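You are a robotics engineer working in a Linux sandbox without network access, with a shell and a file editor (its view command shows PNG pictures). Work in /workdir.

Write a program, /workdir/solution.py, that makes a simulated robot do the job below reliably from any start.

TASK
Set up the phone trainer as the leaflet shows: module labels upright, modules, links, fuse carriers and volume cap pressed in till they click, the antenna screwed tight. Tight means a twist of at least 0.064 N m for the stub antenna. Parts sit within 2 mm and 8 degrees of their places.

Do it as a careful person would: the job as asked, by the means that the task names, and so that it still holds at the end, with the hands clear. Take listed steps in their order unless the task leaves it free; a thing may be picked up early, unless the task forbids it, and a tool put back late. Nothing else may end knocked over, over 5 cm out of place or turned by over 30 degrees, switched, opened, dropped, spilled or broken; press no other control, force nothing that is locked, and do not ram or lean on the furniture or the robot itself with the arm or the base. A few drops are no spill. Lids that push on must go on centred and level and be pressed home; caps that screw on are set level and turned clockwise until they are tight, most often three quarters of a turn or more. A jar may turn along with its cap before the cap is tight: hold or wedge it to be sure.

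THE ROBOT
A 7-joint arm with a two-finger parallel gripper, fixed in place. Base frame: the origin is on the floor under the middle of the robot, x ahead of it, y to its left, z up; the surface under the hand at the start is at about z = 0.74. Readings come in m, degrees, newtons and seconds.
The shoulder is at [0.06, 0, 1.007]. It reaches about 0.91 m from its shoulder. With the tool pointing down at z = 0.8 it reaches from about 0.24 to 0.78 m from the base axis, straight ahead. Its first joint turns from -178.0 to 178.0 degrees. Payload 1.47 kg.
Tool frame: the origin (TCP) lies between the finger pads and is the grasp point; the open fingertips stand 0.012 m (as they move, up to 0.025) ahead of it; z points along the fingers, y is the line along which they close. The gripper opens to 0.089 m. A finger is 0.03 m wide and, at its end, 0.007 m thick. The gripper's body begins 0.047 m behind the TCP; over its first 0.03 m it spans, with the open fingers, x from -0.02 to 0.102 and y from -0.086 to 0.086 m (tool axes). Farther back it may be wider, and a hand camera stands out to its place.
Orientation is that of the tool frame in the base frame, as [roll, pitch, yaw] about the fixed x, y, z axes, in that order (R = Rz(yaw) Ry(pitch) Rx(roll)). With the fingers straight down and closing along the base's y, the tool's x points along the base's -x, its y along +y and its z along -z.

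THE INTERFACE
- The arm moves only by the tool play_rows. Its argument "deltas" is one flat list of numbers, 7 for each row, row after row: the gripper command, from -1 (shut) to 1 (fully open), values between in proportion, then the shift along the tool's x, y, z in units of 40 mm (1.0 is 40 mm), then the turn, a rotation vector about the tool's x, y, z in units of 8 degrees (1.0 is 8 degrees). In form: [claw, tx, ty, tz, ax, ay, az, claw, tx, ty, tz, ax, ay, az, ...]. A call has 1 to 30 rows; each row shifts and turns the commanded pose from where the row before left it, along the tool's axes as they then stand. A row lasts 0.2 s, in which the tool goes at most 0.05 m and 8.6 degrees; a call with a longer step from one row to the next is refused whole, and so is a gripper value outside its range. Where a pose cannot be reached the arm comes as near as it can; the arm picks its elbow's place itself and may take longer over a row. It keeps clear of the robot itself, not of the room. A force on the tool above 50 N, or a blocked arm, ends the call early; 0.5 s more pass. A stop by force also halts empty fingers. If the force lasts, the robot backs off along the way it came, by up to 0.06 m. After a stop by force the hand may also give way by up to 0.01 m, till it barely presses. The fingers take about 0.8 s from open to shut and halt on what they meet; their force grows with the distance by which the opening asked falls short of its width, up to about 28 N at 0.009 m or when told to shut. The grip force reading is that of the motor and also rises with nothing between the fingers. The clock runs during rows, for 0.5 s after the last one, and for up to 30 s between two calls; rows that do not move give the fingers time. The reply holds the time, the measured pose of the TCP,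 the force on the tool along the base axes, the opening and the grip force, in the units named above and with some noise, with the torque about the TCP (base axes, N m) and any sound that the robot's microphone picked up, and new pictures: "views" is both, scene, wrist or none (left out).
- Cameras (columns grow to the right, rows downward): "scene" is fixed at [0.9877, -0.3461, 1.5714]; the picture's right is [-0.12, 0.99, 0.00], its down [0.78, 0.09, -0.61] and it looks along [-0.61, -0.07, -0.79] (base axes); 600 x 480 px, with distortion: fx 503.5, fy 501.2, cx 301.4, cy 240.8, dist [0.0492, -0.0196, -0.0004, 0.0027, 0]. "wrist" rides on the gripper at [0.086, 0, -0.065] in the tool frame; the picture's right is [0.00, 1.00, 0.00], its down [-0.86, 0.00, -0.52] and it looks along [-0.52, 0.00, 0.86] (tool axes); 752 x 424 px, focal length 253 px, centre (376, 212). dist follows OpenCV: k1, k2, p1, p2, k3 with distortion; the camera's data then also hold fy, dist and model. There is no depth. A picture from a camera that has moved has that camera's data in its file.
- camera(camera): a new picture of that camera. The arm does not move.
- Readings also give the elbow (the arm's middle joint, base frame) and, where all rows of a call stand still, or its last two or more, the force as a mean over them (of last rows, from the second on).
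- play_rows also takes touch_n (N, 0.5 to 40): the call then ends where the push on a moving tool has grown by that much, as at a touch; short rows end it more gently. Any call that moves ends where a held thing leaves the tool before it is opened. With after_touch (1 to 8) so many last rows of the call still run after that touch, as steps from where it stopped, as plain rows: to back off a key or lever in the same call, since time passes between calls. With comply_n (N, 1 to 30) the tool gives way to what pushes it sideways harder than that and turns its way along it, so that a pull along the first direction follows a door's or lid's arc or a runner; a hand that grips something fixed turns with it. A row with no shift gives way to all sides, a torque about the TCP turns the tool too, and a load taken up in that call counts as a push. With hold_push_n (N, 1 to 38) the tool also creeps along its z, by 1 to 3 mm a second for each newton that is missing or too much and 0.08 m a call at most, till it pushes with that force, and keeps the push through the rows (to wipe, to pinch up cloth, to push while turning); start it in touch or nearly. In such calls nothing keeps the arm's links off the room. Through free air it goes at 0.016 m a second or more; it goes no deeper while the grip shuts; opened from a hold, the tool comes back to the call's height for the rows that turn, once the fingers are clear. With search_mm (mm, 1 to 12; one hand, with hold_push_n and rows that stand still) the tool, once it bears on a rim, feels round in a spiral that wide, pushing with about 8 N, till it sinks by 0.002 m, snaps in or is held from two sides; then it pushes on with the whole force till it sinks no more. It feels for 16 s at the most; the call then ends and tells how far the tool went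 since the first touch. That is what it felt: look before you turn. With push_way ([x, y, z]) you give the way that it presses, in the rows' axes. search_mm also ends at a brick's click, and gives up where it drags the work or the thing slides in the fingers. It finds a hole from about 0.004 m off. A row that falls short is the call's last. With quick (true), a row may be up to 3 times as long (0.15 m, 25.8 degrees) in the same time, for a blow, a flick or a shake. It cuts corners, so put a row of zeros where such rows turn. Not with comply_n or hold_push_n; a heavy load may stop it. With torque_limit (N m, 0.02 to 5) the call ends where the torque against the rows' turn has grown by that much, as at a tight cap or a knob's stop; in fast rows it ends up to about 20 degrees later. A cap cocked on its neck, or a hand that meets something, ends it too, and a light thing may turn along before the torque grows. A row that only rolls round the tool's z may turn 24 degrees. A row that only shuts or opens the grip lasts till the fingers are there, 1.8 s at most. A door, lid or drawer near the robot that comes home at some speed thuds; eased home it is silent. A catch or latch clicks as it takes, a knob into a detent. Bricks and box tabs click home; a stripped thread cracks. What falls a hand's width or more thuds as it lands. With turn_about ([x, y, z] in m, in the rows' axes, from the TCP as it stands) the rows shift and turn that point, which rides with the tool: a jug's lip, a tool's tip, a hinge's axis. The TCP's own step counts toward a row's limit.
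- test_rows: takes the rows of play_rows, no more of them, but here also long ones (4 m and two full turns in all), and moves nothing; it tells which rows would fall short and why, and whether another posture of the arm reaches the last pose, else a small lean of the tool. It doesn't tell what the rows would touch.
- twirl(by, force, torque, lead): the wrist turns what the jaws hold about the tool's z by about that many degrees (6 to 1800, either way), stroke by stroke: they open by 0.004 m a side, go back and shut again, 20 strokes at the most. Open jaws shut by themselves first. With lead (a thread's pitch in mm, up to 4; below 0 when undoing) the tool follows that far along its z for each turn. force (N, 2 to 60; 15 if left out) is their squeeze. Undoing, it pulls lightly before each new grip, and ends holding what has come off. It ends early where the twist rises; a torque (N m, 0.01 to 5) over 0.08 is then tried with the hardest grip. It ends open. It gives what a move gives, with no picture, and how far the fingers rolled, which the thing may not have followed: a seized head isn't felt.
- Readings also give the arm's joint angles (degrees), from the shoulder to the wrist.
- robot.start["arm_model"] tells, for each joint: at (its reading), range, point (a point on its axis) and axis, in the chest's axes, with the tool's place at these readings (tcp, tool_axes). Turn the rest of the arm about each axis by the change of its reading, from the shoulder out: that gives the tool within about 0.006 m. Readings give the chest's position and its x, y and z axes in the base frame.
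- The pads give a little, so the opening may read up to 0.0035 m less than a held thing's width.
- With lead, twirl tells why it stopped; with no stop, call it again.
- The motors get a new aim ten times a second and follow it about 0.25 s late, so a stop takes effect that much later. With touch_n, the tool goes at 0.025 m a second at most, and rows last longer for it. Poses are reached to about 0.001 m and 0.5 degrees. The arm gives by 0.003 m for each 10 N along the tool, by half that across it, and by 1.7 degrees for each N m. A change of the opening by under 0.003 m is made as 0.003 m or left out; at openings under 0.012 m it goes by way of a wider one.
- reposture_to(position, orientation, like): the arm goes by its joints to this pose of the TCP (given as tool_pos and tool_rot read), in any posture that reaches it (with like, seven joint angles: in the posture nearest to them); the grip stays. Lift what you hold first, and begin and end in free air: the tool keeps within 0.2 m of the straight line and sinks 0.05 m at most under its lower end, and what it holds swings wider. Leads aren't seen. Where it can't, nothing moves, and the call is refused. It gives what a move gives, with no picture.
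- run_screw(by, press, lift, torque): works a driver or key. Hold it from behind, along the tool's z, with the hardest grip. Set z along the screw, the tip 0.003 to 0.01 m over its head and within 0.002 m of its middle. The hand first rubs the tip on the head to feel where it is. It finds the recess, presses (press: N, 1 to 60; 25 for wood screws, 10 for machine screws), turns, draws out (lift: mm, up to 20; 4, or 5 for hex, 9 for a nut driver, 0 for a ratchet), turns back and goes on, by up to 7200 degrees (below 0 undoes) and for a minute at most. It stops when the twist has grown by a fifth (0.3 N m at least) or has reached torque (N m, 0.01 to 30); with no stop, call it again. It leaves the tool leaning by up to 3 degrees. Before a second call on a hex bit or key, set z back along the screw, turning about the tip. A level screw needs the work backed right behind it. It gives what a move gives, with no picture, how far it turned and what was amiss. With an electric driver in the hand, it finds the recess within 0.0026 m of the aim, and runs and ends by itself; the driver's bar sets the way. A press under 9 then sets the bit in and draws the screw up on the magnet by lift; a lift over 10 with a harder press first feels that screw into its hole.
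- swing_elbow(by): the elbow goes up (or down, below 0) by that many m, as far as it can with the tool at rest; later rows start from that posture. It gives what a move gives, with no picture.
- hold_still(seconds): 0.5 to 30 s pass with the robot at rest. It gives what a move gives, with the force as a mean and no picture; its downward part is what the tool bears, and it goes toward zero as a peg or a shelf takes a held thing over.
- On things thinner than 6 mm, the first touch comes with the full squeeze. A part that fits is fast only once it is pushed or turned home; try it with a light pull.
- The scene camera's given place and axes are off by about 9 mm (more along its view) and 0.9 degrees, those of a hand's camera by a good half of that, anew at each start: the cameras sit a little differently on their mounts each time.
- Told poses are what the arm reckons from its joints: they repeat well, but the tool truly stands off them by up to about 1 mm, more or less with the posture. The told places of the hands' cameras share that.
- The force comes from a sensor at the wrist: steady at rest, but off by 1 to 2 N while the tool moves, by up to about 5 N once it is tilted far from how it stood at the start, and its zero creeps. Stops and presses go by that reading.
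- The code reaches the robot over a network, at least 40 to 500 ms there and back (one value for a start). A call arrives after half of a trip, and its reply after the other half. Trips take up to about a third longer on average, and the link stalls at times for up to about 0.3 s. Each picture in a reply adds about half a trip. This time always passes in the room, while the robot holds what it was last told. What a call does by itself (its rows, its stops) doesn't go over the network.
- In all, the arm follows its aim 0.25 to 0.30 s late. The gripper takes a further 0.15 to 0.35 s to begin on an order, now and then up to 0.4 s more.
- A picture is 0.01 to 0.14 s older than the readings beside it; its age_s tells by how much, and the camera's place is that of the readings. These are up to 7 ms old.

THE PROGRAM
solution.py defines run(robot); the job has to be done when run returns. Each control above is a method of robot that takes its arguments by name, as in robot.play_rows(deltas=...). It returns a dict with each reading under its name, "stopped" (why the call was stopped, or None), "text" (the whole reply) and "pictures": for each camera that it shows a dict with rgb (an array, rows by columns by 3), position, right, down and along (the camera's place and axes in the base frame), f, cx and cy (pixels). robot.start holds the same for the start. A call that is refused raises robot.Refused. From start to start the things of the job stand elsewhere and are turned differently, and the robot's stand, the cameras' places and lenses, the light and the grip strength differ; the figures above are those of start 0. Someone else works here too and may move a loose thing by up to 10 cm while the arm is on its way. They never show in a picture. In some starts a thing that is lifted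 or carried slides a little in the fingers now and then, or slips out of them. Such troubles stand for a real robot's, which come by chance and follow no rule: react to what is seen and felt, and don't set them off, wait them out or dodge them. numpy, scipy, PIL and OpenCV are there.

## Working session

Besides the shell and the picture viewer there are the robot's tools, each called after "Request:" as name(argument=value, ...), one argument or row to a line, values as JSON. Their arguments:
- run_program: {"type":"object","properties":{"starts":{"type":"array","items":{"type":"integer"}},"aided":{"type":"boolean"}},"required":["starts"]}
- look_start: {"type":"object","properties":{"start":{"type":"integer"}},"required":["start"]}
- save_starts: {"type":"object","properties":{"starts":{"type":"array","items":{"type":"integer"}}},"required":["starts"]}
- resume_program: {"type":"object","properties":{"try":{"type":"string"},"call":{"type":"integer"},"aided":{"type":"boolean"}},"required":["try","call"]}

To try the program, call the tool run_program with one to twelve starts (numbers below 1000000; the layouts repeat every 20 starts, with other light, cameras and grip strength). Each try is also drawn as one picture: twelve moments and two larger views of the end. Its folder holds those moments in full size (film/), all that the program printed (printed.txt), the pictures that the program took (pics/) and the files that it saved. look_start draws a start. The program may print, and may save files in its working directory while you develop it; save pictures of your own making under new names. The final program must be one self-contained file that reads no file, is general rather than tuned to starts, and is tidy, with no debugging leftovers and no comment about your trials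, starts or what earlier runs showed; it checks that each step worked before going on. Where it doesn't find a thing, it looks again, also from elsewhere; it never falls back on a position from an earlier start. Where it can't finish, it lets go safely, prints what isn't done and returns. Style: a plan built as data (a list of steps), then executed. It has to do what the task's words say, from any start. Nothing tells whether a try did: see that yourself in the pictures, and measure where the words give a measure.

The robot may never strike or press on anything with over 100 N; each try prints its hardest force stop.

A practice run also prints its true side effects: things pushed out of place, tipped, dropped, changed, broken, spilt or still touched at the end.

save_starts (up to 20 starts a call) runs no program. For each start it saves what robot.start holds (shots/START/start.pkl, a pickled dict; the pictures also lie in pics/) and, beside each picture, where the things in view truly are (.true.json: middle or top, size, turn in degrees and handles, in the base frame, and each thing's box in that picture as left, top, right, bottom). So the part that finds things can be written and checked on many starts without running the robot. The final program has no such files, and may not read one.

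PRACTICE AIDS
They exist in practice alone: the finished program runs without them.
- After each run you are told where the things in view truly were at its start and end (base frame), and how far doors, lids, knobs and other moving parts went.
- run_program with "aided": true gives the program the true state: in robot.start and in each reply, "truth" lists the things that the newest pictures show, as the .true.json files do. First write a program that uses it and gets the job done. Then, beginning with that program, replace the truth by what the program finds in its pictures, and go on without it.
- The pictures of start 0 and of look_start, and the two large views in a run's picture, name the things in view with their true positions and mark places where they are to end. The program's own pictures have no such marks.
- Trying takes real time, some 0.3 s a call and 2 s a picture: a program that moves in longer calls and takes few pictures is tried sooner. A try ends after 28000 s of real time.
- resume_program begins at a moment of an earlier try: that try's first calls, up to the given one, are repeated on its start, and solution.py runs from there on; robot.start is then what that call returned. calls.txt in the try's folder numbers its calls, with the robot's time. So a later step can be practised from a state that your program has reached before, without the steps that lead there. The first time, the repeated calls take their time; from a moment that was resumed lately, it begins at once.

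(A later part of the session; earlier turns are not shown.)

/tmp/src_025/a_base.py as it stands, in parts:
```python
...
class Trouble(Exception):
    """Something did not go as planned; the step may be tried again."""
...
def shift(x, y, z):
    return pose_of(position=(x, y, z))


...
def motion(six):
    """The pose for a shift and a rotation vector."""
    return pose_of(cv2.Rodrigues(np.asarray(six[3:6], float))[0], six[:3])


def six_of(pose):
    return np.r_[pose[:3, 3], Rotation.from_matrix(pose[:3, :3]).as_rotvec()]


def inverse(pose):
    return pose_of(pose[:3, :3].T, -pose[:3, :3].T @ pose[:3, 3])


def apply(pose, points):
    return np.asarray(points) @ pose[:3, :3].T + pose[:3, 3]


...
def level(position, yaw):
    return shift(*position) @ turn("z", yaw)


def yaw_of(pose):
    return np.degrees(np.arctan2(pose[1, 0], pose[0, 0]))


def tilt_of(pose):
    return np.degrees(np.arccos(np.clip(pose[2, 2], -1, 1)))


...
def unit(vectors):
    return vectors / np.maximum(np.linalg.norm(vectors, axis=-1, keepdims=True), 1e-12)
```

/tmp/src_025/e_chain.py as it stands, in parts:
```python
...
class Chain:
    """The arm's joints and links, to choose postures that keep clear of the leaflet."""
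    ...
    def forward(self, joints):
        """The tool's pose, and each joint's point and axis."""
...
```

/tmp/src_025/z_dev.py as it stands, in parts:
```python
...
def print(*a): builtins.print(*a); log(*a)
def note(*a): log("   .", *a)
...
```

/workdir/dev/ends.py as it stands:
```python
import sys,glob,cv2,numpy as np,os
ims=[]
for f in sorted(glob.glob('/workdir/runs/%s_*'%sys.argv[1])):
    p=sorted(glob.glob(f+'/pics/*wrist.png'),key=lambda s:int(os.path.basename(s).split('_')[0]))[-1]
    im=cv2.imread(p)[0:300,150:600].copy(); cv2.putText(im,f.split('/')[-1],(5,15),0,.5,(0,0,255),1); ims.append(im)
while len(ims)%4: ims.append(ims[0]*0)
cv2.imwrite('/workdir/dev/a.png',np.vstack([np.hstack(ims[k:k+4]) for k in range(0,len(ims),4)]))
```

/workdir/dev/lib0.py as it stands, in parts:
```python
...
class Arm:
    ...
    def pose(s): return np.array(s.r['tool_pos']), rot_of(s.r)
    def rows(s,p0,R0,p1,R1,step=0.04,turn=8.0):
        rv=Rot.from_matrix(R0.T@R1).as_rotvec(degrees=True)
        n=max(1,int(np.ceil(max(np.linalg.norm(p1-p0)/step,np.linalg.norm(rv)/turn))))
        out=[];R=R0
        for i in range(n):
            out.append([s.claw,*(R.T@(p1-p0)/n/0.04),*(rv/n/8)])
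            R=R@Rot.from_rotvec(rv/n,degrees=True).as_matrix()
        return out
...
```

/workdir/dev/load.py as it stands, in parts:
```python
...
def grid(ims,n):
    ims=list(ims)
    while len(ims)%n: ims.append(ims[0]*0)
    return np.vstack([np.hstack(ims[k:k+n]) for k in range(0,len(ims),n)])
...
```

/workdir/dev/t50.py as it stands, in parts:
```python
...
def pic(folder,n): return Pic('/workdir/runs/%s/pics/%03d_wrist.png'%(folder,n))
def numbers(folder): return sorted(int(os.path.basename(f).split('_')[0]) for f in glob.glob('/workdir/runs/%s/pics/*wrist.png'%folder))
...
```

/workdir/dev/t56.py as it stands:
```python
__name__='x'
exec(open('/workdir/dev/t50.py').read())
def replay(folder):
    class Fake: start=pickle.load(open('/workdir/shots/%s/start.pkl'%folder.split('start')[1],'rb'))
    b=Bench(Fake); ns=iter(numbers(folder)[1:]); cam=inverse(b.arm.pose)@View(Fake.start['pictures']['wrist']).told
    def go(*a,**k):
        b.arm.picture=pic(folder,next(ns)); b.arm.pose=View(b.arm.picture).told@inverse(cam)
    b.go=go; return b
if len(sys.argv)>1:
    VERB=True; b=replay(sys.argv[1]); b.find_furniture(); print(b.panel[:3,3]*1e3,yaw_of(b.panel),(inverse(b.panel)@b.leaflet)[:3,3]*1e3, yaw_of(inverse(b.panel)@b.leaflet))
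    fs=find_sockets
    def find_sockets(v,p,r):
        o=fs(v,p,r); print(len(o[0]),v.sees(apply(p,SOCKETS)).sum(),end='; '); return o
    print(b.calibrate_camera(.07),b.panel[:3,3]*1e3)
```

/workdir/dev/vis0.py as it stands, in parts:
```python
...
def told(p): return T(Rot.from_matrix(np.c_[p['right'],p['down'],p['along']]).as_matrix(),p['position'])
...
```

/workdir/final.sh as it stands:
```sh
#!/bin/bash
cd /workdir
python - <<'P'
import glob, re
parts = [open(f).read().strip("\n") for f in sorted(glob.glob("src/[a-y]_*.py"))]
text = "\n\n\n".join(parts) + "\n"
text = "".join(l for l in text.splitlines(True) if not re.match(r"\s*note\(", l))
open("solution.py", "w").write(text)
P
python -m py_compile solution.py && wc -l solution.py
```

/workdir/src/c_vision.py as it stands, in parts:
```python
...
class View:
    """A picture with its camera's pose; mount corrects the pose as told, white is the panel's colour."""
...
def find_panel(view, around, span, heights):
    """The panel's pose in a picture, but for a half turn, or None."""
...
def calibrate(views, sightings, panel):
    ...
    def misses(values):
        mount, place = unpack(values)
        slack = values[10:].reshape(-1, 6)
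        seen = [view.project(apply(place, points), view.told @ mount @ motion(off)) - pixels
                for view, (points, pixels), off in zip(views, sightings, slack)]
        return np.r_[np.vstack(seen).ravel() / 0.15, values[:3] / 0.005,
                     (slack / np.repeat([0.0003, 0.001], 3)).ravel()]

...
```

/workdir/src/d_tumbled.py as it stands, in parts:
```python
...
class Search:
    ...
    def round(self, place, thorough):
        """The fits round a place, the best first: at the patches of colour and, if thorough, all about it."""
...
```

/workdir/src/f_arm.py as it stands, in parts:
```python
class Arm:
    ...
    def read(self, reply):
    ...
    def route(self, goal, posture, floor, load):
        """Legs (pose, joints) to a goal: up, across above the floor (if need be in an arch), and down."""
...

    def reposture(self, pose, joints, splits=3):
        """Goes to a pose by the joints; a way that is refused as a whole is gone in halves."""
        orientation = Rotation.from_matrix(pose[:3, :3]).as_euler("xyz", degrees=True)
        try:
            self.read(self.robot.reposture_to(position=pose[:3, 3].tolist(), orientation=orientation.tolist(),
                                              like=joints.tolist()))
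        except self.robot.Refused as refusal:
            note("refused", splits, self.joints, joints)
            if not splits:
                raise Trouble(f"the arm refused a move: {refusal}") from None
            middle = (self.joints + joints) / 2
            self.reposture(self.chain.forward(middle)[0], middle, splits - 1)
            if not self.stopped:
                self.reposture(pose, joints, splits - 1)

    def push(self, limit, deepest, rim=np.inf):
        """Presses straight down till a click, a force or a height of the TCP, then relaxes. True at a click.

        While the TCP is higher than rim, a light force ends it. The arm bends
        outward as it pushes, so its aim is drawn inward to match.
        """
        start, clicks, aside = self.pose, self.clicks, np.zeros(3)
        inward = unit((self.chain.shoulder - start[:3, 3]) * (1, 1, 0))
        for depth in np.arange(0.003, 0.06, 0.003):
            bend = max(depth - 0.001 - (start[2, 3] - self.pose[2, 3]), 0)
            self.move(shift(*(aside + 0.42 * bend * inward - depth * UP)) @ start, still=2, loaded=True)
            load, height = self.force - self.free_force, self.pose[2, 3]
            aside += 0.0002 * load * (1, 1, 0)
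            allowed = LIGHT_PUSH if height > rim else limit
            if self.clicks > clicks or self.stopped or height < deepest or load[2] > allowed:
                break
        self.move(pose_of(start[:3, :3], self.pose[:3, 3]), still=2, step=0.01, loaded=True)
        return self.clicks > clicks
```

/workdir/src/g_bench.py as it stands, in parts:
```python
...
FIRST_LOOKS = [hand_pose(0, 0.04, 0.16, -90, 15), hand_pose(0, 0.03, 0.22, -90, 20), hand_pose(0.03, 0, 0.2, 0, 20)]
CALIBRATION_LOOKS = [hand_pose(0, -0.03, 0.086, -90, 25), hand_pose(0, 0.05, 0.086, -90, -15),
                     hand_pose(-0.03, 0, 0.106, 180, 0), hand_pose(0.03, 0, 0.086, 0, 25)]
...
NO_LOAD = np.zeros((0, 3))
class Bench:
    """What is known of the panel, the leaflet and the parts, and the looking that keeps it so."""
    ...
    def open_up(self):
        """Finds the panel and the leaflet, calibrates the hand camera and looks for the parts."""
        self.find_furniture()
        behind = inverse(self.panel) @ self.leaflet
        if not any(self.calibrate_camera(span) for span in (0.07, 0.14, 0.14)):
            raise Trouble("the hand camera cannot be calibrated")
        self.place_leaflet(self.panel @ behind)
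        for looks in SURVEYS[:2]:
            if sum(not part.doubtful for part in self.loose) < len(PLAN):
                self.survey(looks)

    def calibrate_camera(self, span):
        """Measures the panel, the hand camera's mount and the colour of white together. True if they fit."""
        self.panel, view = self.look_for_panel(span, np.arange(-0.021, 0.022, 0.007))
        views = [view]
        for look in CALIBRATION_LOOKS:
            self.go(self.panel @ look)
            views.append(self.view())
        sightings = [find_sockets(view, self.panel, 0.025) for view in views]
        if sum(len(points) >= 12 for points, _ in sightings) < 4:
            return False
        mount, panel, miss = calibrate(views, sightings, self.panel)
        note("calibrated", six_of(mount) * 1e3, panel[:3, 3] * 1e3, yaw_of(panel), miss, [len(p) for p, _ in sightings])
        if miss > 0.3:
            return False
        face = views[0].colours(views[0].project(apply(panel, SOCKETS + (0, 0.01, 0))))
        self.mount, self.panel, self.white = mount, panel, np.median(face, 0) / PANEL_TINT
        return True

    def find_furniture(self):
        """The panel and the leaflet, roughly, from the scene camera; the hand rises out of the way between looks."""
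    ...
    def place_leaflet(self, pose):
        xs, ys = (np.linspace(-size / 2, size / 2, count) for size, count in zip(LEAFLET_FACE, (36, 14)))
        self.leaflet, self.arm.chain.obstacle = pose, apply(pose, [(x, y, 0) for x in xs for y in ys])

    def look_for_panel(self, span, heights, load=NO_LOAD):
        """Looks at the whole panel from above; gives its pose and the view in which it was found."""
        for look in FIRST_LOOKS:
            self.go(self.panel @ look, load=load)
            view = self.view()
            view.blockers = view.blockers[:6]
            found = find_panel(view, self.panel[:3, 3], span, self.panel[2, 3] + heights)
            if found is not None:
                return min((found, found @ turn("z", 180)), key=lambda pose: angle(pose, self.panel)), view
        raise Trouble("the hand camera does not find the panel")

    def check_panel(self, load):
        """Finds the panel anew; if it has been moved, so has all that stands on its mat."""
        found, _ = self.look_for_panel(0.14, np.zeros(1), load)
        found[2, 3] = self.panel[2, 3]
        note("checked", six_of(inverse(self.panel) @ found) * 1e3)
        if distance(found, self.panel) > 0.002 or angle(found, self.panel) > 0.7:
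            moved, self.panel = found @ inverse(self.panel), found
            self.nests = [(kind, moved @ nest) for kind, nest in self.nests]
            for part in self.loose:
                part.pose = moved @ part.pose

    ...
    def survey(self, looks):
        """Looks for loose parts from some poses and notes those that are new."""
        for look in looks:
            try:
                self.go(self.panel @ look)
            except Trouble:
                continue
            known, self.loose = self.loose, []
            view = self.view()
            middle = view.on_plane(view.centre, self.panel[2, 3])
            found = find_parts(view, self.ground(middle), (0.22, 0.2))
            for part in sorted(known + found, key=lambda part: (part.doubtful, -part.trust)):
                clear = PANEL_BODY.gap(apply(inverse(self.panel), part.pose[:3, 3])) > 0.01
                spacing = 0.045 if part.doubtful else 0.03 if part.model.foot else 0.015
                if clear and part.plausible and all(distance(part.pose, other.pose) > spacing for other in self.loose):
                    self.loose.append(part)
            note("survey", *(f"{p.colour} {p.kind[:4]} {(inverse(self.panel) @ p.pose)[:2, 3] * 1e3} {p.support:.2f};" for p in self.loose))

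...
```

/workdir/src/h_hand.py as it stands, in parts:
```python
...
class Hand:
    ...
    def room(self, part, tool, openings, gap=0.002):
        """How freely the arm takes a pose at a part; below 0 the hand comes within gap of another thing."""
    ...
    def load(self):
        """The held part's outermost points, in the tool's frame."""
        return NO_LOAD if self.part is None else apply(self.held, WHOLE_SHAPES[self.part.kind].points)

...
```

Request:
resume_program(
  try="027_start42",
  call=243,
)

```text
start 42: the program ran to its end; ended at 508 s after 1 calls; force stops 0; side effects: none; picture: runs/030_start42/film.png
truly, at the start (base frame, m): phone trainer panel middle [0.417, -0.495, 0.764], turned 44.0 degrees; orange charger module middle [0.216, -0.678, 0.762], turned 44.0 degrees; green battery module middle [0.069, -0.711, 0.762], turned 44.0 degrees; red power module middle [0.226, -0.78, 0.762], turned 44.0 degrees; blue processor module middle [0.16, -0.621, 0.762], turned 44.0 degrees; teal display module middle [0.17, -0.723, 0.762], turned 44.0 degrees; yellow audio module middle [0.272, -0.735, 0.762], turned 44.0 degrees; purple memory module middle [0.114, -0.666, 0.762], turned 44.0 degrees; white radio module middle [0.125, -0.768, 0.762], turned 44.0 degrees; black bridging link middle [0.491, -0.26, 0.761], turned 44.0 degrees; black bridging link middle [0.577, -0.176, 0.761], turned 44.0 degrees; black bridging link middle [0.578, -0.263, 0.761], turned 44.0 degrees; black bridging link middle [0.62, -0.221, 0.761], turned 44.0 degrees; black bridging link middle [0.578, -0.349, 0.761], turned 44.0 degrees; black bridging link middle [0.664, -0.351, 0.761], turned 44.0 degrees; red bridging link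 middle [0.534, -0.218, 0.761], turned 44.0 degrees
truly, at the end (base frame, m): phone trainer panel middle [0.417, -0.495, 0.764], turned 44.0 degrees; orange charger module middle [0.284, -0.539, 0.78], turned 44.0 degrees; green battery module middle [0.344, -0.48, 0.781], turned 44.0 degrees; red power module middle [0.404, -0.421, 0.781], turned 44.0 degrees; blue processor module middle [0.463, -0.362, 0.78], turned 44.0 degrees; teal display module middle [0.327, -0.583, 0.781], turned 44.0 degrees; yellow audio module middle [0.387, -0.524, 0.78], turned 44.0 degrees; purple memory module middle [0.447, -0.465, 0.781], turned 44.0 degrees; white radio module middle [0.125, -0.768, 0.762], turned 44.0 degrees; black bridging link middle [0.491, -0.26, 0.761], turned 44.0 degrees; black bridging link middle [0.577, -0.176, 0.761], turned 44.0 degrees; black bridging link middle [0.577, -0.263, 0.761], turned 44.0 degrees; black bridging link middle [0.62, -0.221, 0.761], turned 44.0 degrees; black bridging link middle [0.578, -0.349, 0.761], turned 44.0 degrees; black bridging link middle [0.664, -0.351, 0.761], turned 44.0 degrees; red bridging link middle [0.534, -0.218, 0.761], turned 44.0 degrees
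clock: 507.3
tool_pos: [0.12, -0.763, 0.9394]
tool_rot: [179.4, -30.2, -44.2]
force: [-0.3, 0.5, -0.6]
moment: [-0.11, -0.1, 0.0]
grip_width: 0.0
finger_force: 21.5
joint angles: [-123.0, 76.0, 85.6, 56.0, -64.3, 66.3, -24.7]
elbow: [-0.0511, -0.2679, 1.0739]
chest position: [-0.0001, -0.0001, 1.0069]
chest axes: [[1.0, 0.0, 0.0], [0.0, 1.0, 0.0], [0.0, 0.0, 1.0]]
```

```bash
cd /workdir; cp /tmp/solution_027.py solution.py; ls runs | tail -3
```

```text
027_start42
029_start42
030_start42
```

```bash
cd /workdir; cat > dev/t59.py <<'EOF'
import sys; sys.argv=sys.argv[:1]
exec(open('/workdir/dev/t56.py').read())
b=replay('027_start42'); b.find_furniture(); behind=inverse(b.panel)@b.leaflet; b.calibrate_camera(.07); b.place_leaflet(b.panel@behind)
print(b.leaflet[:3,3]*1e3,yaw_of(b.leaflet),tilt_of(b.leaflet)); print(apply(b.leaflet,[(-.21,.15,0),(.21,.15,0)]))
c=b.arm.chain
A=np.array([-48.3, 27.4, -2.6, 85.4, 1.5, 67.2, -5.9]); B=np.array([-123.0, 76.0, 85.6, 56.0, -64.3, 66.3, -24.7])
for s in np.linspace(0,1,11):
    j=A+s*(B-A); t,p,a=c.forward(j); print(round(s,1),round(c.room(j)*1e3),t[:3,3],apply(inverse(b.leaflet),p[3])*1e3,apply(inverse(b.leaflet),p[4])*1e3)
for f in sorted(glob.glob('runs/02[45]*/states.pkl')):
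    d=pickle.load(open(f,'rb')).popitem()[1]; print(f,d['leaflet'][:3,3]*1e3,round(yaw_of(d['leaflet']),1),round(tilt_of(d['leaflet']),1),d['panel'][:3,3]*1e3)
EOF
python dev/t59.py; ls runs/030_start42/pics; python - <<'P'
import cv2,glob,numpy as np
a=[cv2.imread(sorted(glob.glob('/workdir/runs/%s_start42/pics/*scene.png'%r))[-1]) for r in ('029','030')]
cv2.imwrite('/workdir/dev/a.png',cv2.resize(np.hstack([x[:330,60:460] for x in a]),None,fx=2,fy=2,interpolation=cv2.INTER_CUBIC))
P
```

```text
[ 236.45 -307.61  876.18] 45.14914410455899 59.82553316491512
[[ 0.03 -0.4   1.01]
 [ 0.33 -0.11  1.01]]
0.0 187 [ 0.45 -0.46  0.93] [ 81.06 397.84  44.98] [ 44.9  172.13 311.55]
0.1 172 [ 0.44 -0.48  0.91] [ 61.91 375.41  51.65] [ 31.97 141.2  311.58]
0.2 151 [ 0.44 -0.5   0.88] [ 38.66 354.59  53.98] [ 13.14 115.79 310.17]
0.3 130 [ 0.43 -0.52  0.87] [ 12.29 335.99  51.59] [-11.83  97.11 307.84]
0.4 109 [ 0.42 -0.54  0.86] [-16.17 320.08  44.27] [-43.47  85.96 304.56]
0.5 88 [ 0.4  -0.57  0.86] [-45.7  307.15  31.93] [-82.37  82.75 299.53]
0.6 70 [ 0.38 -0.61  0.86] [-75.26 297.35  14.61] [-128.91   87.63  291.11]
0.7 56 [ 0.34 -0.65  0.88] [-103.88  290.7    -7.59] [-182.89  100.52  276.84]
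0.8 47 [ 0.29 -0.69  0.9 ] [-130.59  287.1   -34.48] [-243.17  121.06  253.74]
0.9 47 [ 0.21 -0.73  0.92] [-154.44  286.31  -65.8 ] [-307.49  148.62  218.69]
1.0 70 [ 0.12 -0.76  0.94] [-174.51  287.99 -101.19] [-372.36  182.17  168.95]
runs/024_start10/states.pkl [ 238.79 -307.39  876.03] 44.8 59.5 [ 415.19 -482.78  774.8 ]
runs/024_start15/states.pkl [ 237.06 -308.87  875.59] 45.4 59.5 [ 414.12 -484.65  774.45]
runs/024_start3/states.pkl [ 242.88 -291.29  876.34] 45.1 59.7 [ 414.59 -483.42  775.02]
runs/024_start8/states.pkl [ 192.71 -352.14  875.71] 45.5 59.6 [ 415.7  -497.52  774.34]
runs/025_start1/states.pkl [ 244.87 -294.57  875.96] 45.7 59.6 [ 413.91 -484.21  774.68]
runs/025_start11/states.pkl [ 236.59 -308.34  875.64] 45.1 59.7 [ 414.36 -484.18  774.44]
runs/025_start5/states.pkl [ 250.8  -291.24  875.23] 44.2 59.5 [ 413.51 -484.33  774.21]
runs/025_start9/states.pkl [ 236.04 -309.97  875.34] 44.9 60.1 [ 412.02 -485.28  773.79]
290_scene.json
290_scene.png
```

View /workdir/dev/a.png

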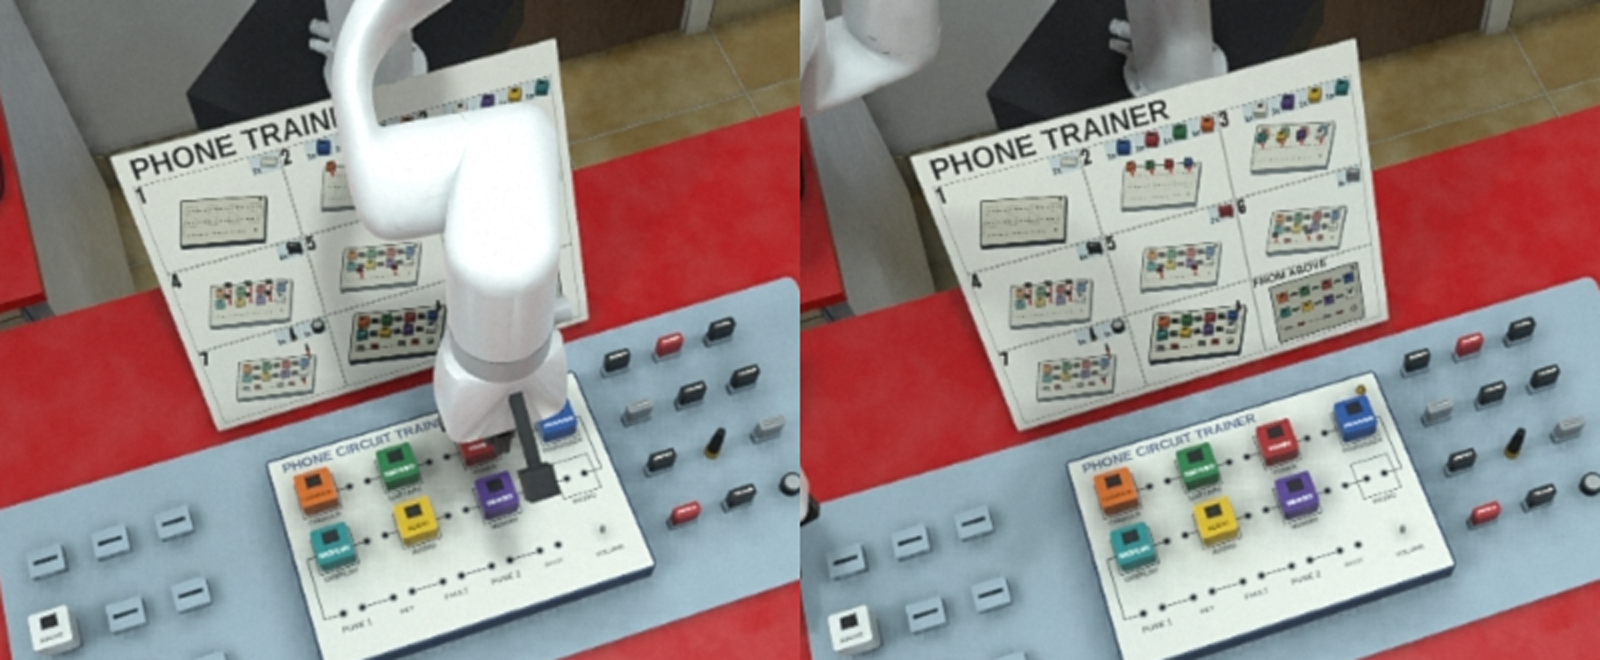

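```bash
cd /workdir; cat > dev/t60.py <<'EOF'
exec(open('/workdir/dev/load.py').read())
c=Chain(pickle.load(open('/workdir/shots/3/start.pkl','rb'))); rows=[]
for f in sorted(glob.glob('runs/02[45]*/log.pkl')):
    L=pickle.load(open(f,'rb'))
    for (n0,k0,r0,_),(n1,k1,r1,_) in zip(L,L[1:]):
        if n1=='reposture_to' and 'joint angles' in r0:
            A,B=np.array(r0['joint angles']),np.array(r1['joint angles'])
            P=np.array([c.forward(j)[0][:3,3] for j in np.linspace(A,B,15)]); sink=min(P[0,2],P[-1,2])-P[:,2].min()
            d=unit(P[-1]-P[0]); dev=np.linalg.norm(np.cross(P-P[0],d),axis=1).max()
            rows.append((np.abs(B-A)[:6].max(),np.abs(B-A).max(),sink,dev,r1['clock']-r0['clock'],np.abs(B-k1['like']).max(),np.linalg.norm(np.diff(P,axis=0),axis=1).sum()))
R=np.array(rows); print(len(R),'off like',np.percentile(R[:,5],[50,90,99,100]))
for lo,hi in ((40,70),(70,100),(100,150)):
    for s0,s1 in ((-1,.02),(.02,.04),(.04,.05),(.05,.06),(.06,1)):
        m=(R[:,1]>lo)&(R[:,1]<=hi)&(R[:,2]>s0)&(R[:,2]<=s1)
        if m.any(): print(lo,hi,s0,s1,m.sum(),np.percentile(R[m,4],[0,10,50,90]))
print((R[:,0]>45).mean(),(R[:,2]>.03).mean(),(R[:,3]>.15).mean())
EOF
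python dev/t60.py; grep -h refused runs/02[45]*/notes.txt | wc -l
```

```text
1613 off like [ 0.9   2.5   4.5  63.72]
40 70 -1 0.02 285 [1.6  1.8  2.1  8.26]
70 100 -1 0.02 250 [ 2.3   2.5   2.8  15.22]
70 100 0.02 0.04 3 [2.5  2.52 2.6  3.  ]
70 100 0.04 0.05 2 [2.4  2.47 2.75 3.03]
70 100 0.06 1 9 [2.6  2.68 3.2  3.48]
100 150 -1 0.02 342 [2.8  3.   3.2  9.87]
100 150 0.02 0.04 1 [3.5 3.5 3.5 3.5]
100 150 0.05 0.06 4 [2.8  2.83 3.   3.59]
100 150 0.06 1 3 [3.2 3.2 3.2 3.6]
0.18474891506509608 0.012399256044637322 0.0018598884066955983
20
```

```bash
cd /workdir; cat > dev/t61.py <<'EOF'
exec(open('/workdir/dev/load.py').read())
class Fake: start=pickle.load(open('/workdir/shots/3/start.pkl','rb'))
b=Bench(Fake); c=b.arm.chain; rows=[]
for f in sorted(glob.glob('runs/02[1-5]*/log.pkl')):
    L=pickle.load(open(f,'rb')); S=pickle.load(open(f.replace('log','states'),'rb'))
    if not S: continue
    b.place_leaflet(S.popitem()[1]['leaflet'])
    for n,((n0,k0,r0,_),(n1,k1,r1,_)) in enumerate(zip(L,L[1:]),2):
        if n1=='reposture_to' and 'joint angles' in r0:
            A,B=np.array(r0['joint angles']),np.array(r1['joint angles'])
            if np.abs(B-k1['like']).max()>10 or r1['stopped']: print('off',f,n,A,B,np.array(k1['like']),r1['stopped'])
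            if max(abs(A[2]),abs(B[2]))<50: continue
            J=np.linspace(A,B,15); P=np.array([c.forward(j)[0][:3,3] for j in J]); sink=min(P[0,2],P[-1,2])-P[:,2].min()
            rooms=[c.room(j) for j in J]; k=np.argmin(rooms)
            if rooms[k]<.05 and J[k][2]>50: rows.append((rooms[k]*1e3,k,sink*1e3,*J[k][:5],*apply(inverse(b.leaflet),c.forward(J[k])[1][3])*1e3))
R=np.array(sorted(rows)); print(len(R)); print(R[::max(len(R)//14,1)].round().astype(int))
EOF
python dev/t61.py
```

```text
off runs/021_start14/log.pkl 1197 [-112.6   14.6   -2.1  115.4    5.3   61.5 -162.6] [-100.5    1.7  -11.   137.8   -9.1   29.8   31. ] [-111.55    1.6     0.    137.87   -9.62   29.84   31.44] None
off runs/021_start14/log.pkl 1198 [-100.5    1.7  -11.   137.8   -9.1   29.8   31. ] [-100.5    1.7  -11.   137.9   -9.    29.8   30.9] [-111.55    1.6     0.    137.87   -9.62   29.84   31.44] None
off runs/025_start1/log.pkl 529 [-14.3  37.5  -0.7  84.1   0.6  58.6  31.3] [-15.1  35.6   1.3  87.2  -0.9  57.5 -85.1] [ -13.74   34.32    0.     89.38    0.11   56.45 -148.82] the held thing left the tool; the commanded pose is now the measured one
off runs/025_start11/log.pkl 184 [-24.   20.  -38.4 123.7  70.4  19.5  14.6] [-76.5  51.5  -1.7  55.9   2.3  72.5  55.9] [-77.36  51.66   0.    55.68   0.83  72.73  56.76] the held thing left the tool; the commanded pose is now the measured one
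11
[[  32    3    0 -122   74   80   77  -73 -171  292  -94]
 [  37    3    0 -121   71   76   76  -69 -168  298  -89]
 [  38    3    0 -121   71   76   76  -69 -169  299  -87]
 [  38    3    0 -121   71   76   76  -69 -167  299  -87]
 [  38    2   47 -115   69   71   69  -56 -153  292  -63]
 [  39    2    0 -123   74   77   72  -68 -173  292 -100]
 [  43    2   26 -111   68   70   63  -56 -167  286  -43]
 [  49   12   64 -109   68   73   57  -56 -159  284  -33]
 [  49   12   87 -114   68   73   64  -55 -150  293  -56]
 [  49   12   89 -115   68   73   64  -55 -150  294  -61]
 [  50   12   87 -114   68   73   64  -55 -149  294  -57]]
```

```bash
cd /workdir; python - <<'P'
def sub(f, a, b):
    p = 'src/' + f; s = open(p).read(); assert s.count(a) == 1, (f, a, s.count(a)); open(p, 'w').write(s.replace(a, b))
s = open('src/f_arm.py').read()
a = s.index('    def reposture(self'); z = s.index('    def push(self')
open('src/f_arm.py', 'w').write(s[:a] + '''    def reposture(self, pose, joints, splits=3):
        """Goes to a pose by the joints. A long, sagging or refused way is gone in halves, so that the arm keeps to it."""
        middle = (self.joints + joints) / 2
        halfway = self.chain.forward(middle)[0]
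        sag = min(pose[2, 3], self.pose[2, 3]) - halfway[2, 3]
        if not splits or sag < 0.03 and np.abs(joints - self.joints)[:6].max() < 55:
            orientation = Rotation.from_matrix(pose[:3, :3]).as_euler("xyz", degrees=True)
            try:
                return self.read(self.robot.reposture_to(
                    position=pose[:3, 3].tolist(), orientation=orientation.tolist(), like=joints.tolist()))
            except self.robot.Refused:
                note("refused", splits, self.joints, joints)
                if not splits:
                    raise
        self.reposture(halfway, middle, splits - 1)
        if not self.stopped:
            self.reposture(pose, joints, splits - 1)

''' + s[z:])
sub('f_arm.py', '''            except self.robot.Refused:
                note("refused", splits, self.joints, joints)
                if not splits:
                    raise
''', '''            except self.robot.Refused as refusal:
                note("refused", splits, self.joints, joints)
                if not splits:
                    raise Trouble(f"the arm refused a move: {refusal}") from None
''')
sub('f_arm.py', "Goes to a pose by the joints. A long, sagging or refused way is gone in halves, so that the arm keeps to it.", "Goes to a pose by the joints; to keep the arm on a long, sagging or refused way, that is gone in halves.")
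sub('g_bench.py', '''        behind = inverse(self.panel) @ self.leaflet
        if not any(self.calibrate_camera(span) for span in (0.07, 0.14, 0.14)):
            raise Trouble("the hand camera cannot be calibrated")
        self.place_leaflet(self.panel @ behind)
''', '''        rough = self.panel
        if not any(self.calibrate_camera(rough, FIRST_LOOKS[first:]) for first in range(len(FIRST_LOOKS))):
            raise Trouble("the hand camera cannot be calibrated")
        self.place_leaflet(self.panel @ inverse(rough) @ self.leaflet)
''')
sub('g_bench.py', '''    def calibrate_camera(self, span):
        """Measures the panel, the hand camera's mount and the colour of white together. True if they fit."""
        self.panel, view = self.look_for_panel(span, np.arange(-0.021, 0.022, 0.007))
''', '''    def calibrate_camera(self, rough, first_looks):
        """Measures the panel, the hand camera's mount and the colour of white together. True if they fit."""
        self.panel = rough
        self.panel, view = self.look_for_panel(first_looks, np.arange(-0.049, 0.05, 0.007))
''')
sub('g_bench.py', '''    def look_for_panel(self, span, heights, load=NO_LOAD):''', '''    def look_for_panel(self, looks, heights, load=NO_LOAD):''')
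sub('g_bench.py', '''        for look in FIRST_LOOKS:
''', '''        for look in looks:
''')
sub('g_bench.py', "find_panel(view, self.panel[:3, 3], span, self.panel[2, 3] + heights)", "find_panel(view, self.panel[:3, 3], 0.14, self.panel[2, 3] + heights)")
sub('g_bench.py', "self.look_for_panel(0.14, np.zeros(1), load)", "self.look_for_panel(FIRST_LOOKS, np.zeros(1), load)")
P
cat > dev/t62.py <<'EOF'
__name__='x'
exec(open('/workdir/dev/t50.py').read())
import multiprocessing as mp, sys; sys.modules['x']=sys.modules['__main__']; cv2.setNumThreads(1)
class Fake: start=pickle.load(open('/workdir/shots/36/start.pkl','rb'))
def work(job):
    folder,seed=job; rng=np.random.default_rng(seed); b=Bench(Fake); ns=iter(numbers(folder)[1:6]); cam=inverse(b.arm.pose)@View(Fake.start['pictures']['wrist']).told
    off=motion(np.r_[rng.normal(0,[.005,.005,.009]),rng.normal(0,.009,3)]*(seed%3>0))
    def go(*a,**k):
        p=pic(folder,next(ns)); T=View(p).told@off; p.update(position=T[:3,3],right=T[:3,0],down=T[:3,1],along=T[:3,2])
        b.arm.picture=p; b.arm.pose=T@inverse(cam)
    b.go=go; b.place_leaflet(shift(0,0,-9)); rough=level(np.array([.414,-.484,.774])+rng.normal(0,.012,3),45); t=time.time()
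    try: ok=b.calibrate_camera(rough,FIRST_LOOKS[:1])
    except Trouble as e: ok=str(e)
    return folder,ok,(six_of(b.mount)*1e3).round(),(six_of(off)*1e3).round(),b.panel[:3,3]*1e3,time.time()-t
fs=sorted(os.path.basename(f) for f in glob.glob('/workdir/runs/02[67]*'))
with mp.get_context('fork').Pool(2) as P: R=P.map(work,[(f,3*k+j) for k,f in enumerate(fs) for j in range(3)],1)
for r in R:
    if r[1] is not True: print(r)
print(len(R),np.abs([r[2] for r in R]).max(0),np.mean([r[5] for r in R]))
print('spread',np.max([np.ptp([r[4] for r in R[k:k+3] if r[1] is True],axis=0) for k in range(0,len(R),3)],0))
print('true mounts sd',np.std([r[2] for r in R[::3]],0))
EOF
OMP_NUM_THREADS=1 timeout 570 python dev/t62.py
```

```text
66 [ 9. 14. 23. 33. 24. 18.] 1.2441561005332253
spread [0.1  0.07 0.84]
true mounts sd [2.78 3.11 6.9  5.5  5.02 4.61]
```

Request:
save_starts(
  starts=[200,201,202,203,204,205,206,207,208,209,210,211,212,213,214,215,216,217,218,219],
)

```text
shots/200: start.pkl, pics/000_scene.true.json, pics/000_wrist.true.json
shots/201: start.pkl, pics/000_scene.true.json, pics/000_wrist.true.json
shots/202: start.pkl, pics/000_scene.true.json, pics/000_wrist.true.json
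shots/203: start.pkl, pics/000_scene.true.json, pics/000_wrist.true.json
shots/204: start.pkl, pics/000_scene.true.json, pics/000_wrist.true.json
shots/205: start.pkl, pics/000_scene.true.json, pics/000_wrist.true.json
shots/206: start.pkl, pics/000_scene.true.json, pics/000_wrist.true.json
shots/207: start.pkl, pics/000_scene.true.json, pics/000_wrist.true.json
shots/208: start.pkl, pics/000_scene.true.json, pics/000_wrist.true.json
shots/209: start.pkl, pics/000_scene.true.json, pics/000_wrist.true.json
shots/210: start.pkl, pics/000_scene.true.json, pics/000_wrist.true.json
shots/211: start.pkl, pics/000_scene.true.json, pics/000_wrist.true.json
shots/212: start.pkl, pics/000_scene.true.json, pics/000_wrist.true.json
shots/213: start.pkl, pics/000_scene.true.json, pics/000_wrist.true.json
shots/214: start.pkl, pics/000_scene.true.json, pics/000_wrist.true.json
shots/215: start.pkl, pics/000_scene.true.json, pics/000_wrist.true.json
shots/216: start.pkl, pics/000_scene.true.json, pics/000_wrist.true.json
shots/217: start.pkl, pics/000_scene.true.json, pics/000_wrist.true.json
shots/218: start.pkl, pics/000_scene.true.json, pics/000_wrist.true.json
shots/219: start.pkl, pics/000_scene.true.json, pics/000_wrist.true.json
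```

Request:
save_starts(
  starts=[220,221,222,223,224,225,226,227,228,229,230,231,232,233,234,235,236,237,238,239],
)

```text
shots/220: start.pkl, pics/000_scene.true.json, pics/000_wrist.true.json
shots/221: start.pkl, pics/000_scene.true.json, pics/000_wrist.true.json
shots/222: start.pkl, pics/000_scene.true.json, pics/000_wrist.true.json
shots/223: start.pkl, pics/000_scene.true.json, pics/000_wrist.true.json
shots/224: start.pkl, pics/000_scene.true.json, pics/000_wrist.true.json
shots/225: start.pkl, pics/000_scene.true.json, pics/000_wrist.true.json
shots/226: start.pkl, pics/000_scene.true.json, pics/000_wrist.true.json
shots/227: start.pkl, pics/000_scene.true.json, pics/000_wrist.true.json
shots/228: start.pkl, pics/000_scene.true.json, pics/000_wrist.true.json
shots/229: start.pkl, pics/000_scene.true.json, pics/000_wrist.true.json
shots/230: start.pkl, pics/000_scene.true.json, pics/000_wrist.true.json
shots/231: start.pkl, pics/000_scene.true.json, pics/000_wrist.true.json
shots/232: start.pkl, pics/000_scene.true.json, pics/000_wrist.true.json
shots/233: start.pkl, pics/000_scene.true.json, pics/000_wrist.true.json
shots/234: start.pkl, pics/000_scene.true.json, pics/000_wrist.true.json
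shots/235: start.pkl, pics/000_scene.true.json, pics/000_wrist.true.json
shots/236: start.pkl, pics/000_scene.true.json, pics/000_wrist.true.json
shots/237: start.pkl, pics/000_scene.true.json, pics/000_wrist.true.json
shots/238: start.pkl, pics/000_scene.true.json, pics/000_wrist.true.json
shots/239: start.pkl, pics/000_scene.true.json, pics/000_wrist.true.json
```

Request:
save_starts(
  starts=[240,241,242,243,244,245,246,247,248,249,250,251,252,253,254,255,256,257,258,259],
)

```text
shots/240: start.pkl, pics/000_scene.true.json, pics/000_wrist.true.json
shots/241: start.pkl, pics/000_scene.true.json, pics/000_wrist.true.json
shots/242: start.pkl, pics/000_scene.true.json, pics/000_wrist.true.json
shots/243: start.pkl, pics/000_scene.true.json, pics/000_wrist.true.json
shots/244: start.pkl, pics/000_scene.true.json, pics/000_wrist.true.json
shots/245: start.pkl, pics/000_scene.true.json, pics/000_wrist.true.json
shots/246: start.pkl, pics/000_scene.true.json, pics/000_wrist.true.json
shots/247: start.pkl, pics/000_scene.true.json, pics/000_wrist.true.json
shots/248: start.pkl, pics/000_scene.true.json, pics/000_wrist.true.json
shots/249: start.pkl, pics/000_scene.true.json, pics/000_wrist.true.json
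shots/250: start.pkl, pics/000_scene.true.json, pics/000_wrist.true.json
shots/251: start.pkl, pics/000_scene.true.json, pics/000_wrist.true.json
shots/252: start.pkl, pics/000_scene.true.json, pics/000_wrist.true.json
shots/253: start.pkl, pics/000_scene.true.json, pics/000_wrist.true.json
shots/254: start.pkl, pics/000_scene.true.json, pics/000_wrist.true.json
shots/255: start.pkl, pics/000_scene.true.json, pics/000_wrist.true.json
shots/256: start.pkl, pics/000_scene.true.json, pics/000_wrist.true.json
shots/257: start.pkl, pics/000_scene.true.json, pics/000_wrist.true.json
start 258: the simulator could not run this start; take another
shots/259: start.pkl, pics/000_scene.true.json, pics/000_wrist.true.json
```

```bash
cd /workdir; sed -i 's|values\[:3\] / 0.005,|values[:3] / 0.01,|' src/c_vision.py; cat > dev/t63.py <<'EOF'
exec(open('/workdir/dev/load.py').read())
import multiprocessing as mp; cv2.setNumThreads(1)
def work(n):
    class Fake: start=pickle.load(open('/workdir/shots/%d/start.pkl'%n,'rb'))
    b=Bench(Fake)
    try: b.find_furniture()
    except AttributeError: return n,None
    L=inverse(b.panel)@b.leaflet
    return n,np.r_[b.panel[:3,3]*1e3,yaw_of(b.panel),L[:3,3]*1e3,yaw_of(L),tilt_of(L)]
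with mp.get_context('fork').Pool(2) as P: R=dict(P.map(work,[*range(200,260),*[int(f) for f in os.listdir('shots') if int(f)<200]],1))
print(len(R),'missed',[n for n in R if R[n] is None])
A=np.array([v for v in R.values() if v is not None]); print(A.min(0),A.max(0),sep='\n')
for k in range(20):
    G=np.array([R[n] for n in R if n%20==k and R[n] is not None]); 
    if np.ptp(G[:,4:6],axis=0).max()>8: print(k,G[:,4:].round().tolist())
EOF
OMP_NUM_THREADS=1 timeout 570 python dev/t63.py
```

```text
multiprocessing.pool.RemoteTraceback: 
"""
Traceback (most recent call last):
  File "/workdir/dev/t63.py", line 4, in work
    class Fake: start=pickle.load(open('/workdir/shots/%d/start.pkl'%n,'rb'))
  File "/workdir/dev/t63.py", line 4, in Fake
    class Fake: start=pickle.load(open('/workdir/shots/%d/start.pkl'%n,'rb'))
                                  ~~~~^^^^^^^^^^^^^^^^^^^^^^^^^^^^^^^^^^^^^^
FileNotFoundError: [Errno 2] No such file or directory: '/workdir/shots/258/start.pkl'
"""

The above exception was the direct cause of the following exception:

Traceback (most recent call last):
  File "/workdir/dev/t63.py", line 10, in <module>
    with mp.get_context('fork').Pool(2) as P: R=dict(P.map(work,[*range(200,260),*[int(f) for f in os.listdir('shots') if int(f)<200]],1))
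                                                     ~~~~~^^^^^^^^^^^^^^^^^^^^^^^^^^^^^^^^^^^^^^^^^^^^^^^^^^^^^^^^^^^^^^^^^^^^^^^^^^^^^^^
FileNotFoundError: [Errno 2] No such file or directory: '/workdir/shots/258/start.pkl'
```

```bash
cd /workdir; sed -i "s|\[\*range(200,260),\*\[int(f) for f in os.listdir('shots') if int(f)<200\]\]|[int(f.split('/')[1]) for f in glob.glob('shots/*/start.pkl')]|" dev/t63.py; OMP_NUM_THREADS=1 timeout 570 python dev/t63.py 2>&1 | tail -20
```

```text
81 missed []
[ 387.97 -514.43  751.82   43.64  -58.37  247.64  100.06   -2.23   58.81]
[ 451.18 -454.49  796.15   46.77   21.34  267.16  101.94    1.01   60.24]
```

```bash
cd /workdir; python - <<'P'
import json; d=json.load(open('/workdir/shots/200/pics/000_scene.true.json')); print(str(d)[:300])
P
cat > dev/t64.py <<'EOF'
exec(open('/workdir/dev/load.py').read())
import multiprocessing as mp; cv2.setNumThreads(1)
def work(n):
    class Fake: start=pickle.load(open('/workdir/shots/%d/start.pkl'%n,'rb'))
    b=Bench(Fake); t=Bench(Fake); b.find_furniture(); rough=b.panel
    d=json.load(open('/workdir/shots/%d/pics/000_scene.true.json'%n)); d=d if isinstance(d,list) else [v for v in d.values() if isinstance(v,list)][0]
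    d=[x for x in d if 'panel' in str(x)][0]; true=level((*d['middle'][:2],.774),yaw_of(rough))
    t.place_leaflet(true@inverse(rough)@b.leaflet); rooms=[]; rng=np.random.default_rng(n)
    def travel(goal,posture,floor,load):
        m=1
        for pose,j in b.arm.route(goal,posture,floor,load):
            m=min(m,*(t.arm.chain.room(q) for q in np.linspace(b.arm.joints,j,16))); b.arm.pose,b.arm.joints=pose,j
        rooms.append(m*1e3)
    b.arm.travel=travel; b.go(b.panel@FIRST_LOOKS[0]); b.panel=shift(*rng.normal(0,[.004,.004,.007]))@true
    if len(sys.argv)>1: b.place_leaflet(b.panel@inverse(rough)@b.leaflet)
    for l in CALIBRATION_LOOKS: b.go(b.panel@l)
    return rooms
with mp.get_context('fork').Pool(2) as P: R=np.array(P.map(work,[int(f.split('/')[1]) for f in glob.glob('shots/*/start.pkl')],1))
print(np.percentile(R,[0,3,10,50],axis=0))
EOF
OMP_NUM_THREADS=1 timeout 570 python dev/t64.py 2>&1 | tail -5
```

```text
{'time_s': 0.0, 'things': [{'name': 'phone trainer panel', 'centre': [0.423, -0.492, 0.764], 'size': [0.336, 0.232, 0.041], 'yaw': 46.0, 'tilt': 0, 'foot_top_z': [0.744, 0.785], 'box': [186, 196, 383, 357]}, {'name': 'orange charger module', 'centre': [0.226, -0.68, 0.762], 'size': [0.036, 0.036, 0.
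    return self._map_async(func, iterable, mapstar, chunksize).get()
           ~~~~~~~~~~~~~~~~~~~~~~~~~~~~~~~~~~~~~~~~~~~~~~~~~~~~~~~^^
    raise self._value
KeyError: 'middle'
```

```bash
cd /workdir; sed -i "s/d\['middle'\]/d['centre']/" dev/t64.py; OMP_NUM_THREADS=1 timeout 570 python dev/t64.py 2>&1 | tail -5
```

```text
[[ 27.89 110.51 110.51 146.21 140.04]
 [ 34.03 112.69 112.69 149.22 141.34]
 [ 42.84 116.31 116.31 151.39 143.75]
 [ 82.19 123.04 123.04 157.91 150.02]]
```

```bash
cd /workdir; ./final.sh; grep -nE '.{121,}' solution.py; grep -h "slipped" runs/*/printed.txt | sort | uniq -c; for f in $(grep -l "slipped" runs/*/printed.txt); do echo -n "$(basename $(dirname $f)):$(grep slipped $f | awk '{print $3}' | tr '\n' ' ') "; done; echo; grep -B12 -m1 "left the tool" runs/016_start1[24]/notes.txt | cut -c1-170 | tail -14; python dev/ends.py 027
```

```text
1895 solution.py
      3 The black antenna: it has slipped out of the fingers.
      2 The black link: it has slipped out of the fingers.
      1 The grey fuse carrier: it has slipped out of the fingers.
      1 The purple module: it has slipped out of the fingers.
      1 The red module: it has slipped out of the fingers.
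      1 green module: the part has slipped
      1 red module: the part has slipped out
012_start1:the  015_start7:the  020_start13:link:  023_start7:link:  025_start1:module:  025_start11:module: fuse  026_start25:antenna:  027_start31:antenna:  027_start37:antenna:  
```

View /workdir/dev/a.png

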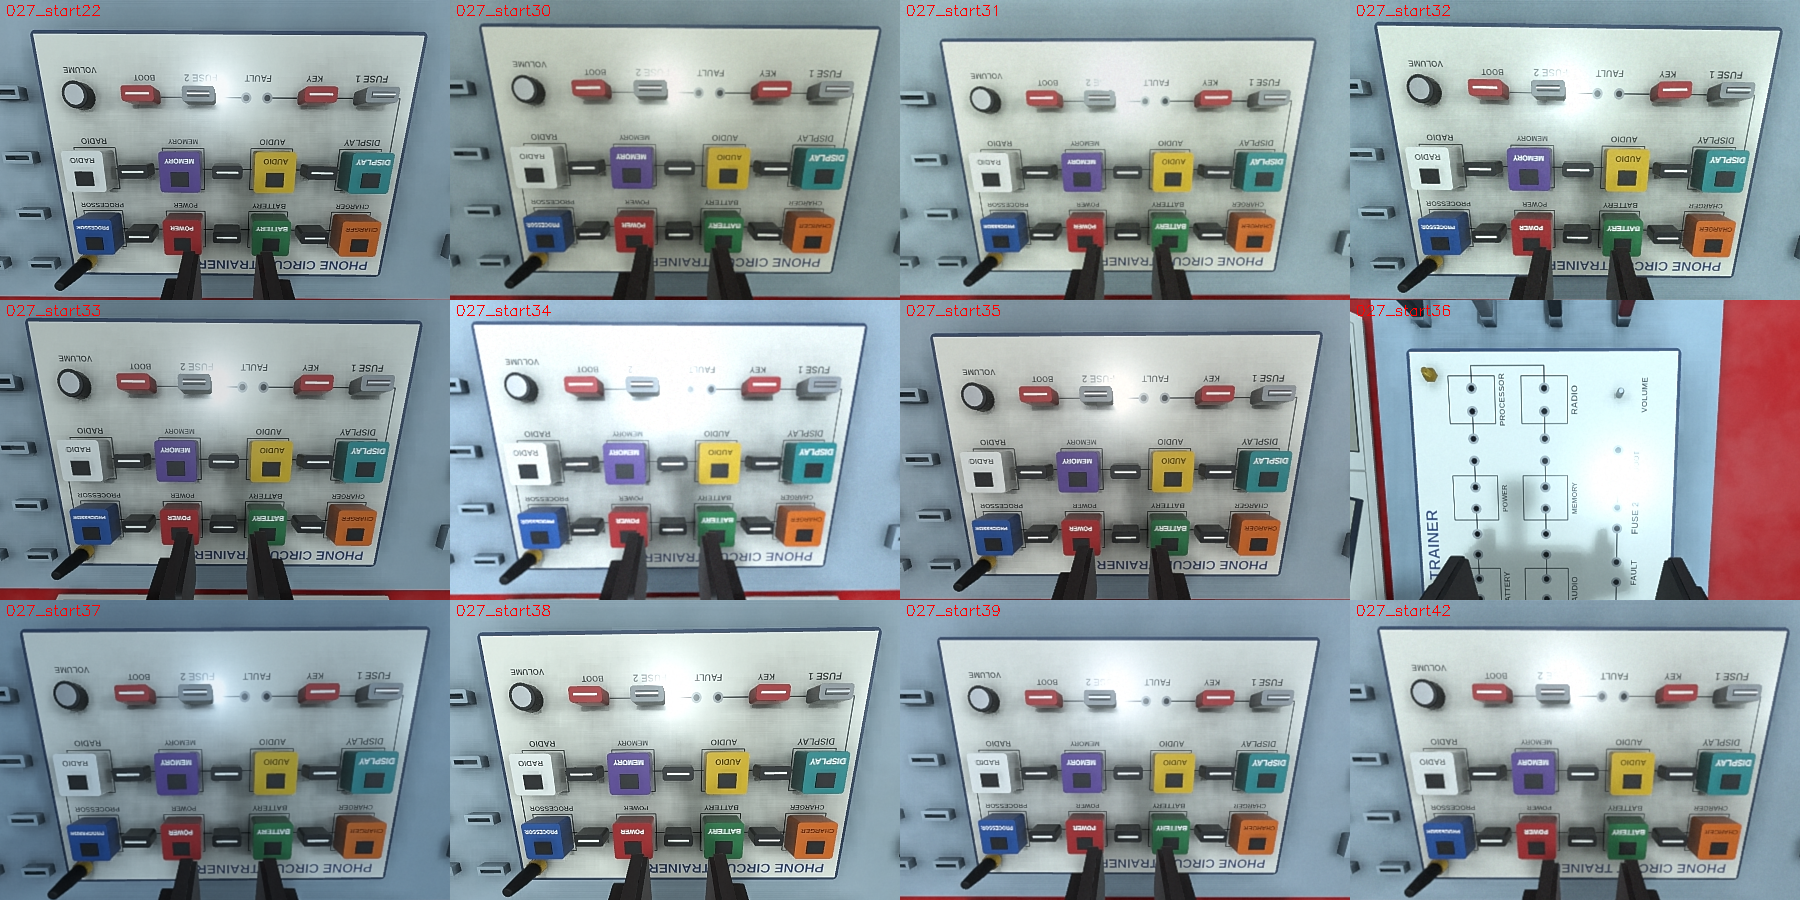

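```bash
cd /workdir; cat > dev/t65.py <<'EOF'
__name__='x'
exec(open('/workdir/dev/t50.py').read())
panel=level((.414,-.484,.774),45); rows=[]
for folder in sys.argv[1:]:
    ns=numbers(folder); P=[apply(inverse(panel),View(pic(folder,n)).told[:3,3])*1e3 for n in ns]
    k=[i for i,p in enumerate(P) if i>95 and np.hypot(p[0]-277,p[1]+9+86)<12 or i>95 and np.hypot(p[0]-277-86,p[1]+9)<12]
    k=[i for i in k if i+1 in k and i+2 in k][0]
    print(folder,[(n,p.round().astype(int).tolist()) for n,p in zip(ns[k:k+9],P[k:k+9])])
    rows+=[cv2.resize(pic(folder,n)['rgb'][60:400,206:546,::-1],(280,280)) for n in ns[k+1:k+7]]
cv2.imwrite('dev/a.png',grid(rows,6))
EOF
python dev/t65.py 026_start25 027_start31 027_start37
```

```text
026_start25 [(589, [364, -9, 128]), (590, [363, -9, 91]), (591, [363, -9, 92]), (599, [0, -26, 246]), (602, [197, -29, 168]), (604, [268, 42, 169]), (606, [127, 43, 168]), (608, [227, -56, 168]), (610, [299, 14, 168])]
027_start31 [(611, [361, -8, 124]), (613, [360, -8, 86]), (614, [360, -8, 87]), (620, [1, -24, 240]), (623, [278, -77, 162]), (625, [347, -7, 162]), (627, [210, -8, 163]), (629, [360, -6, 112]), (630, [360, -6, 86])]
027_start37 [(660, [362, -9, 131]), (661, [362, -10, 92]), (662, [362, -10, 92]), (670, [0, -27, 247]), (673, [218, -48, 169]), (675, [288, 24, 169]), (677, [147, 23, 169]), (679, [239, -100, 169]), (681, [311, -30, 169])]
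```

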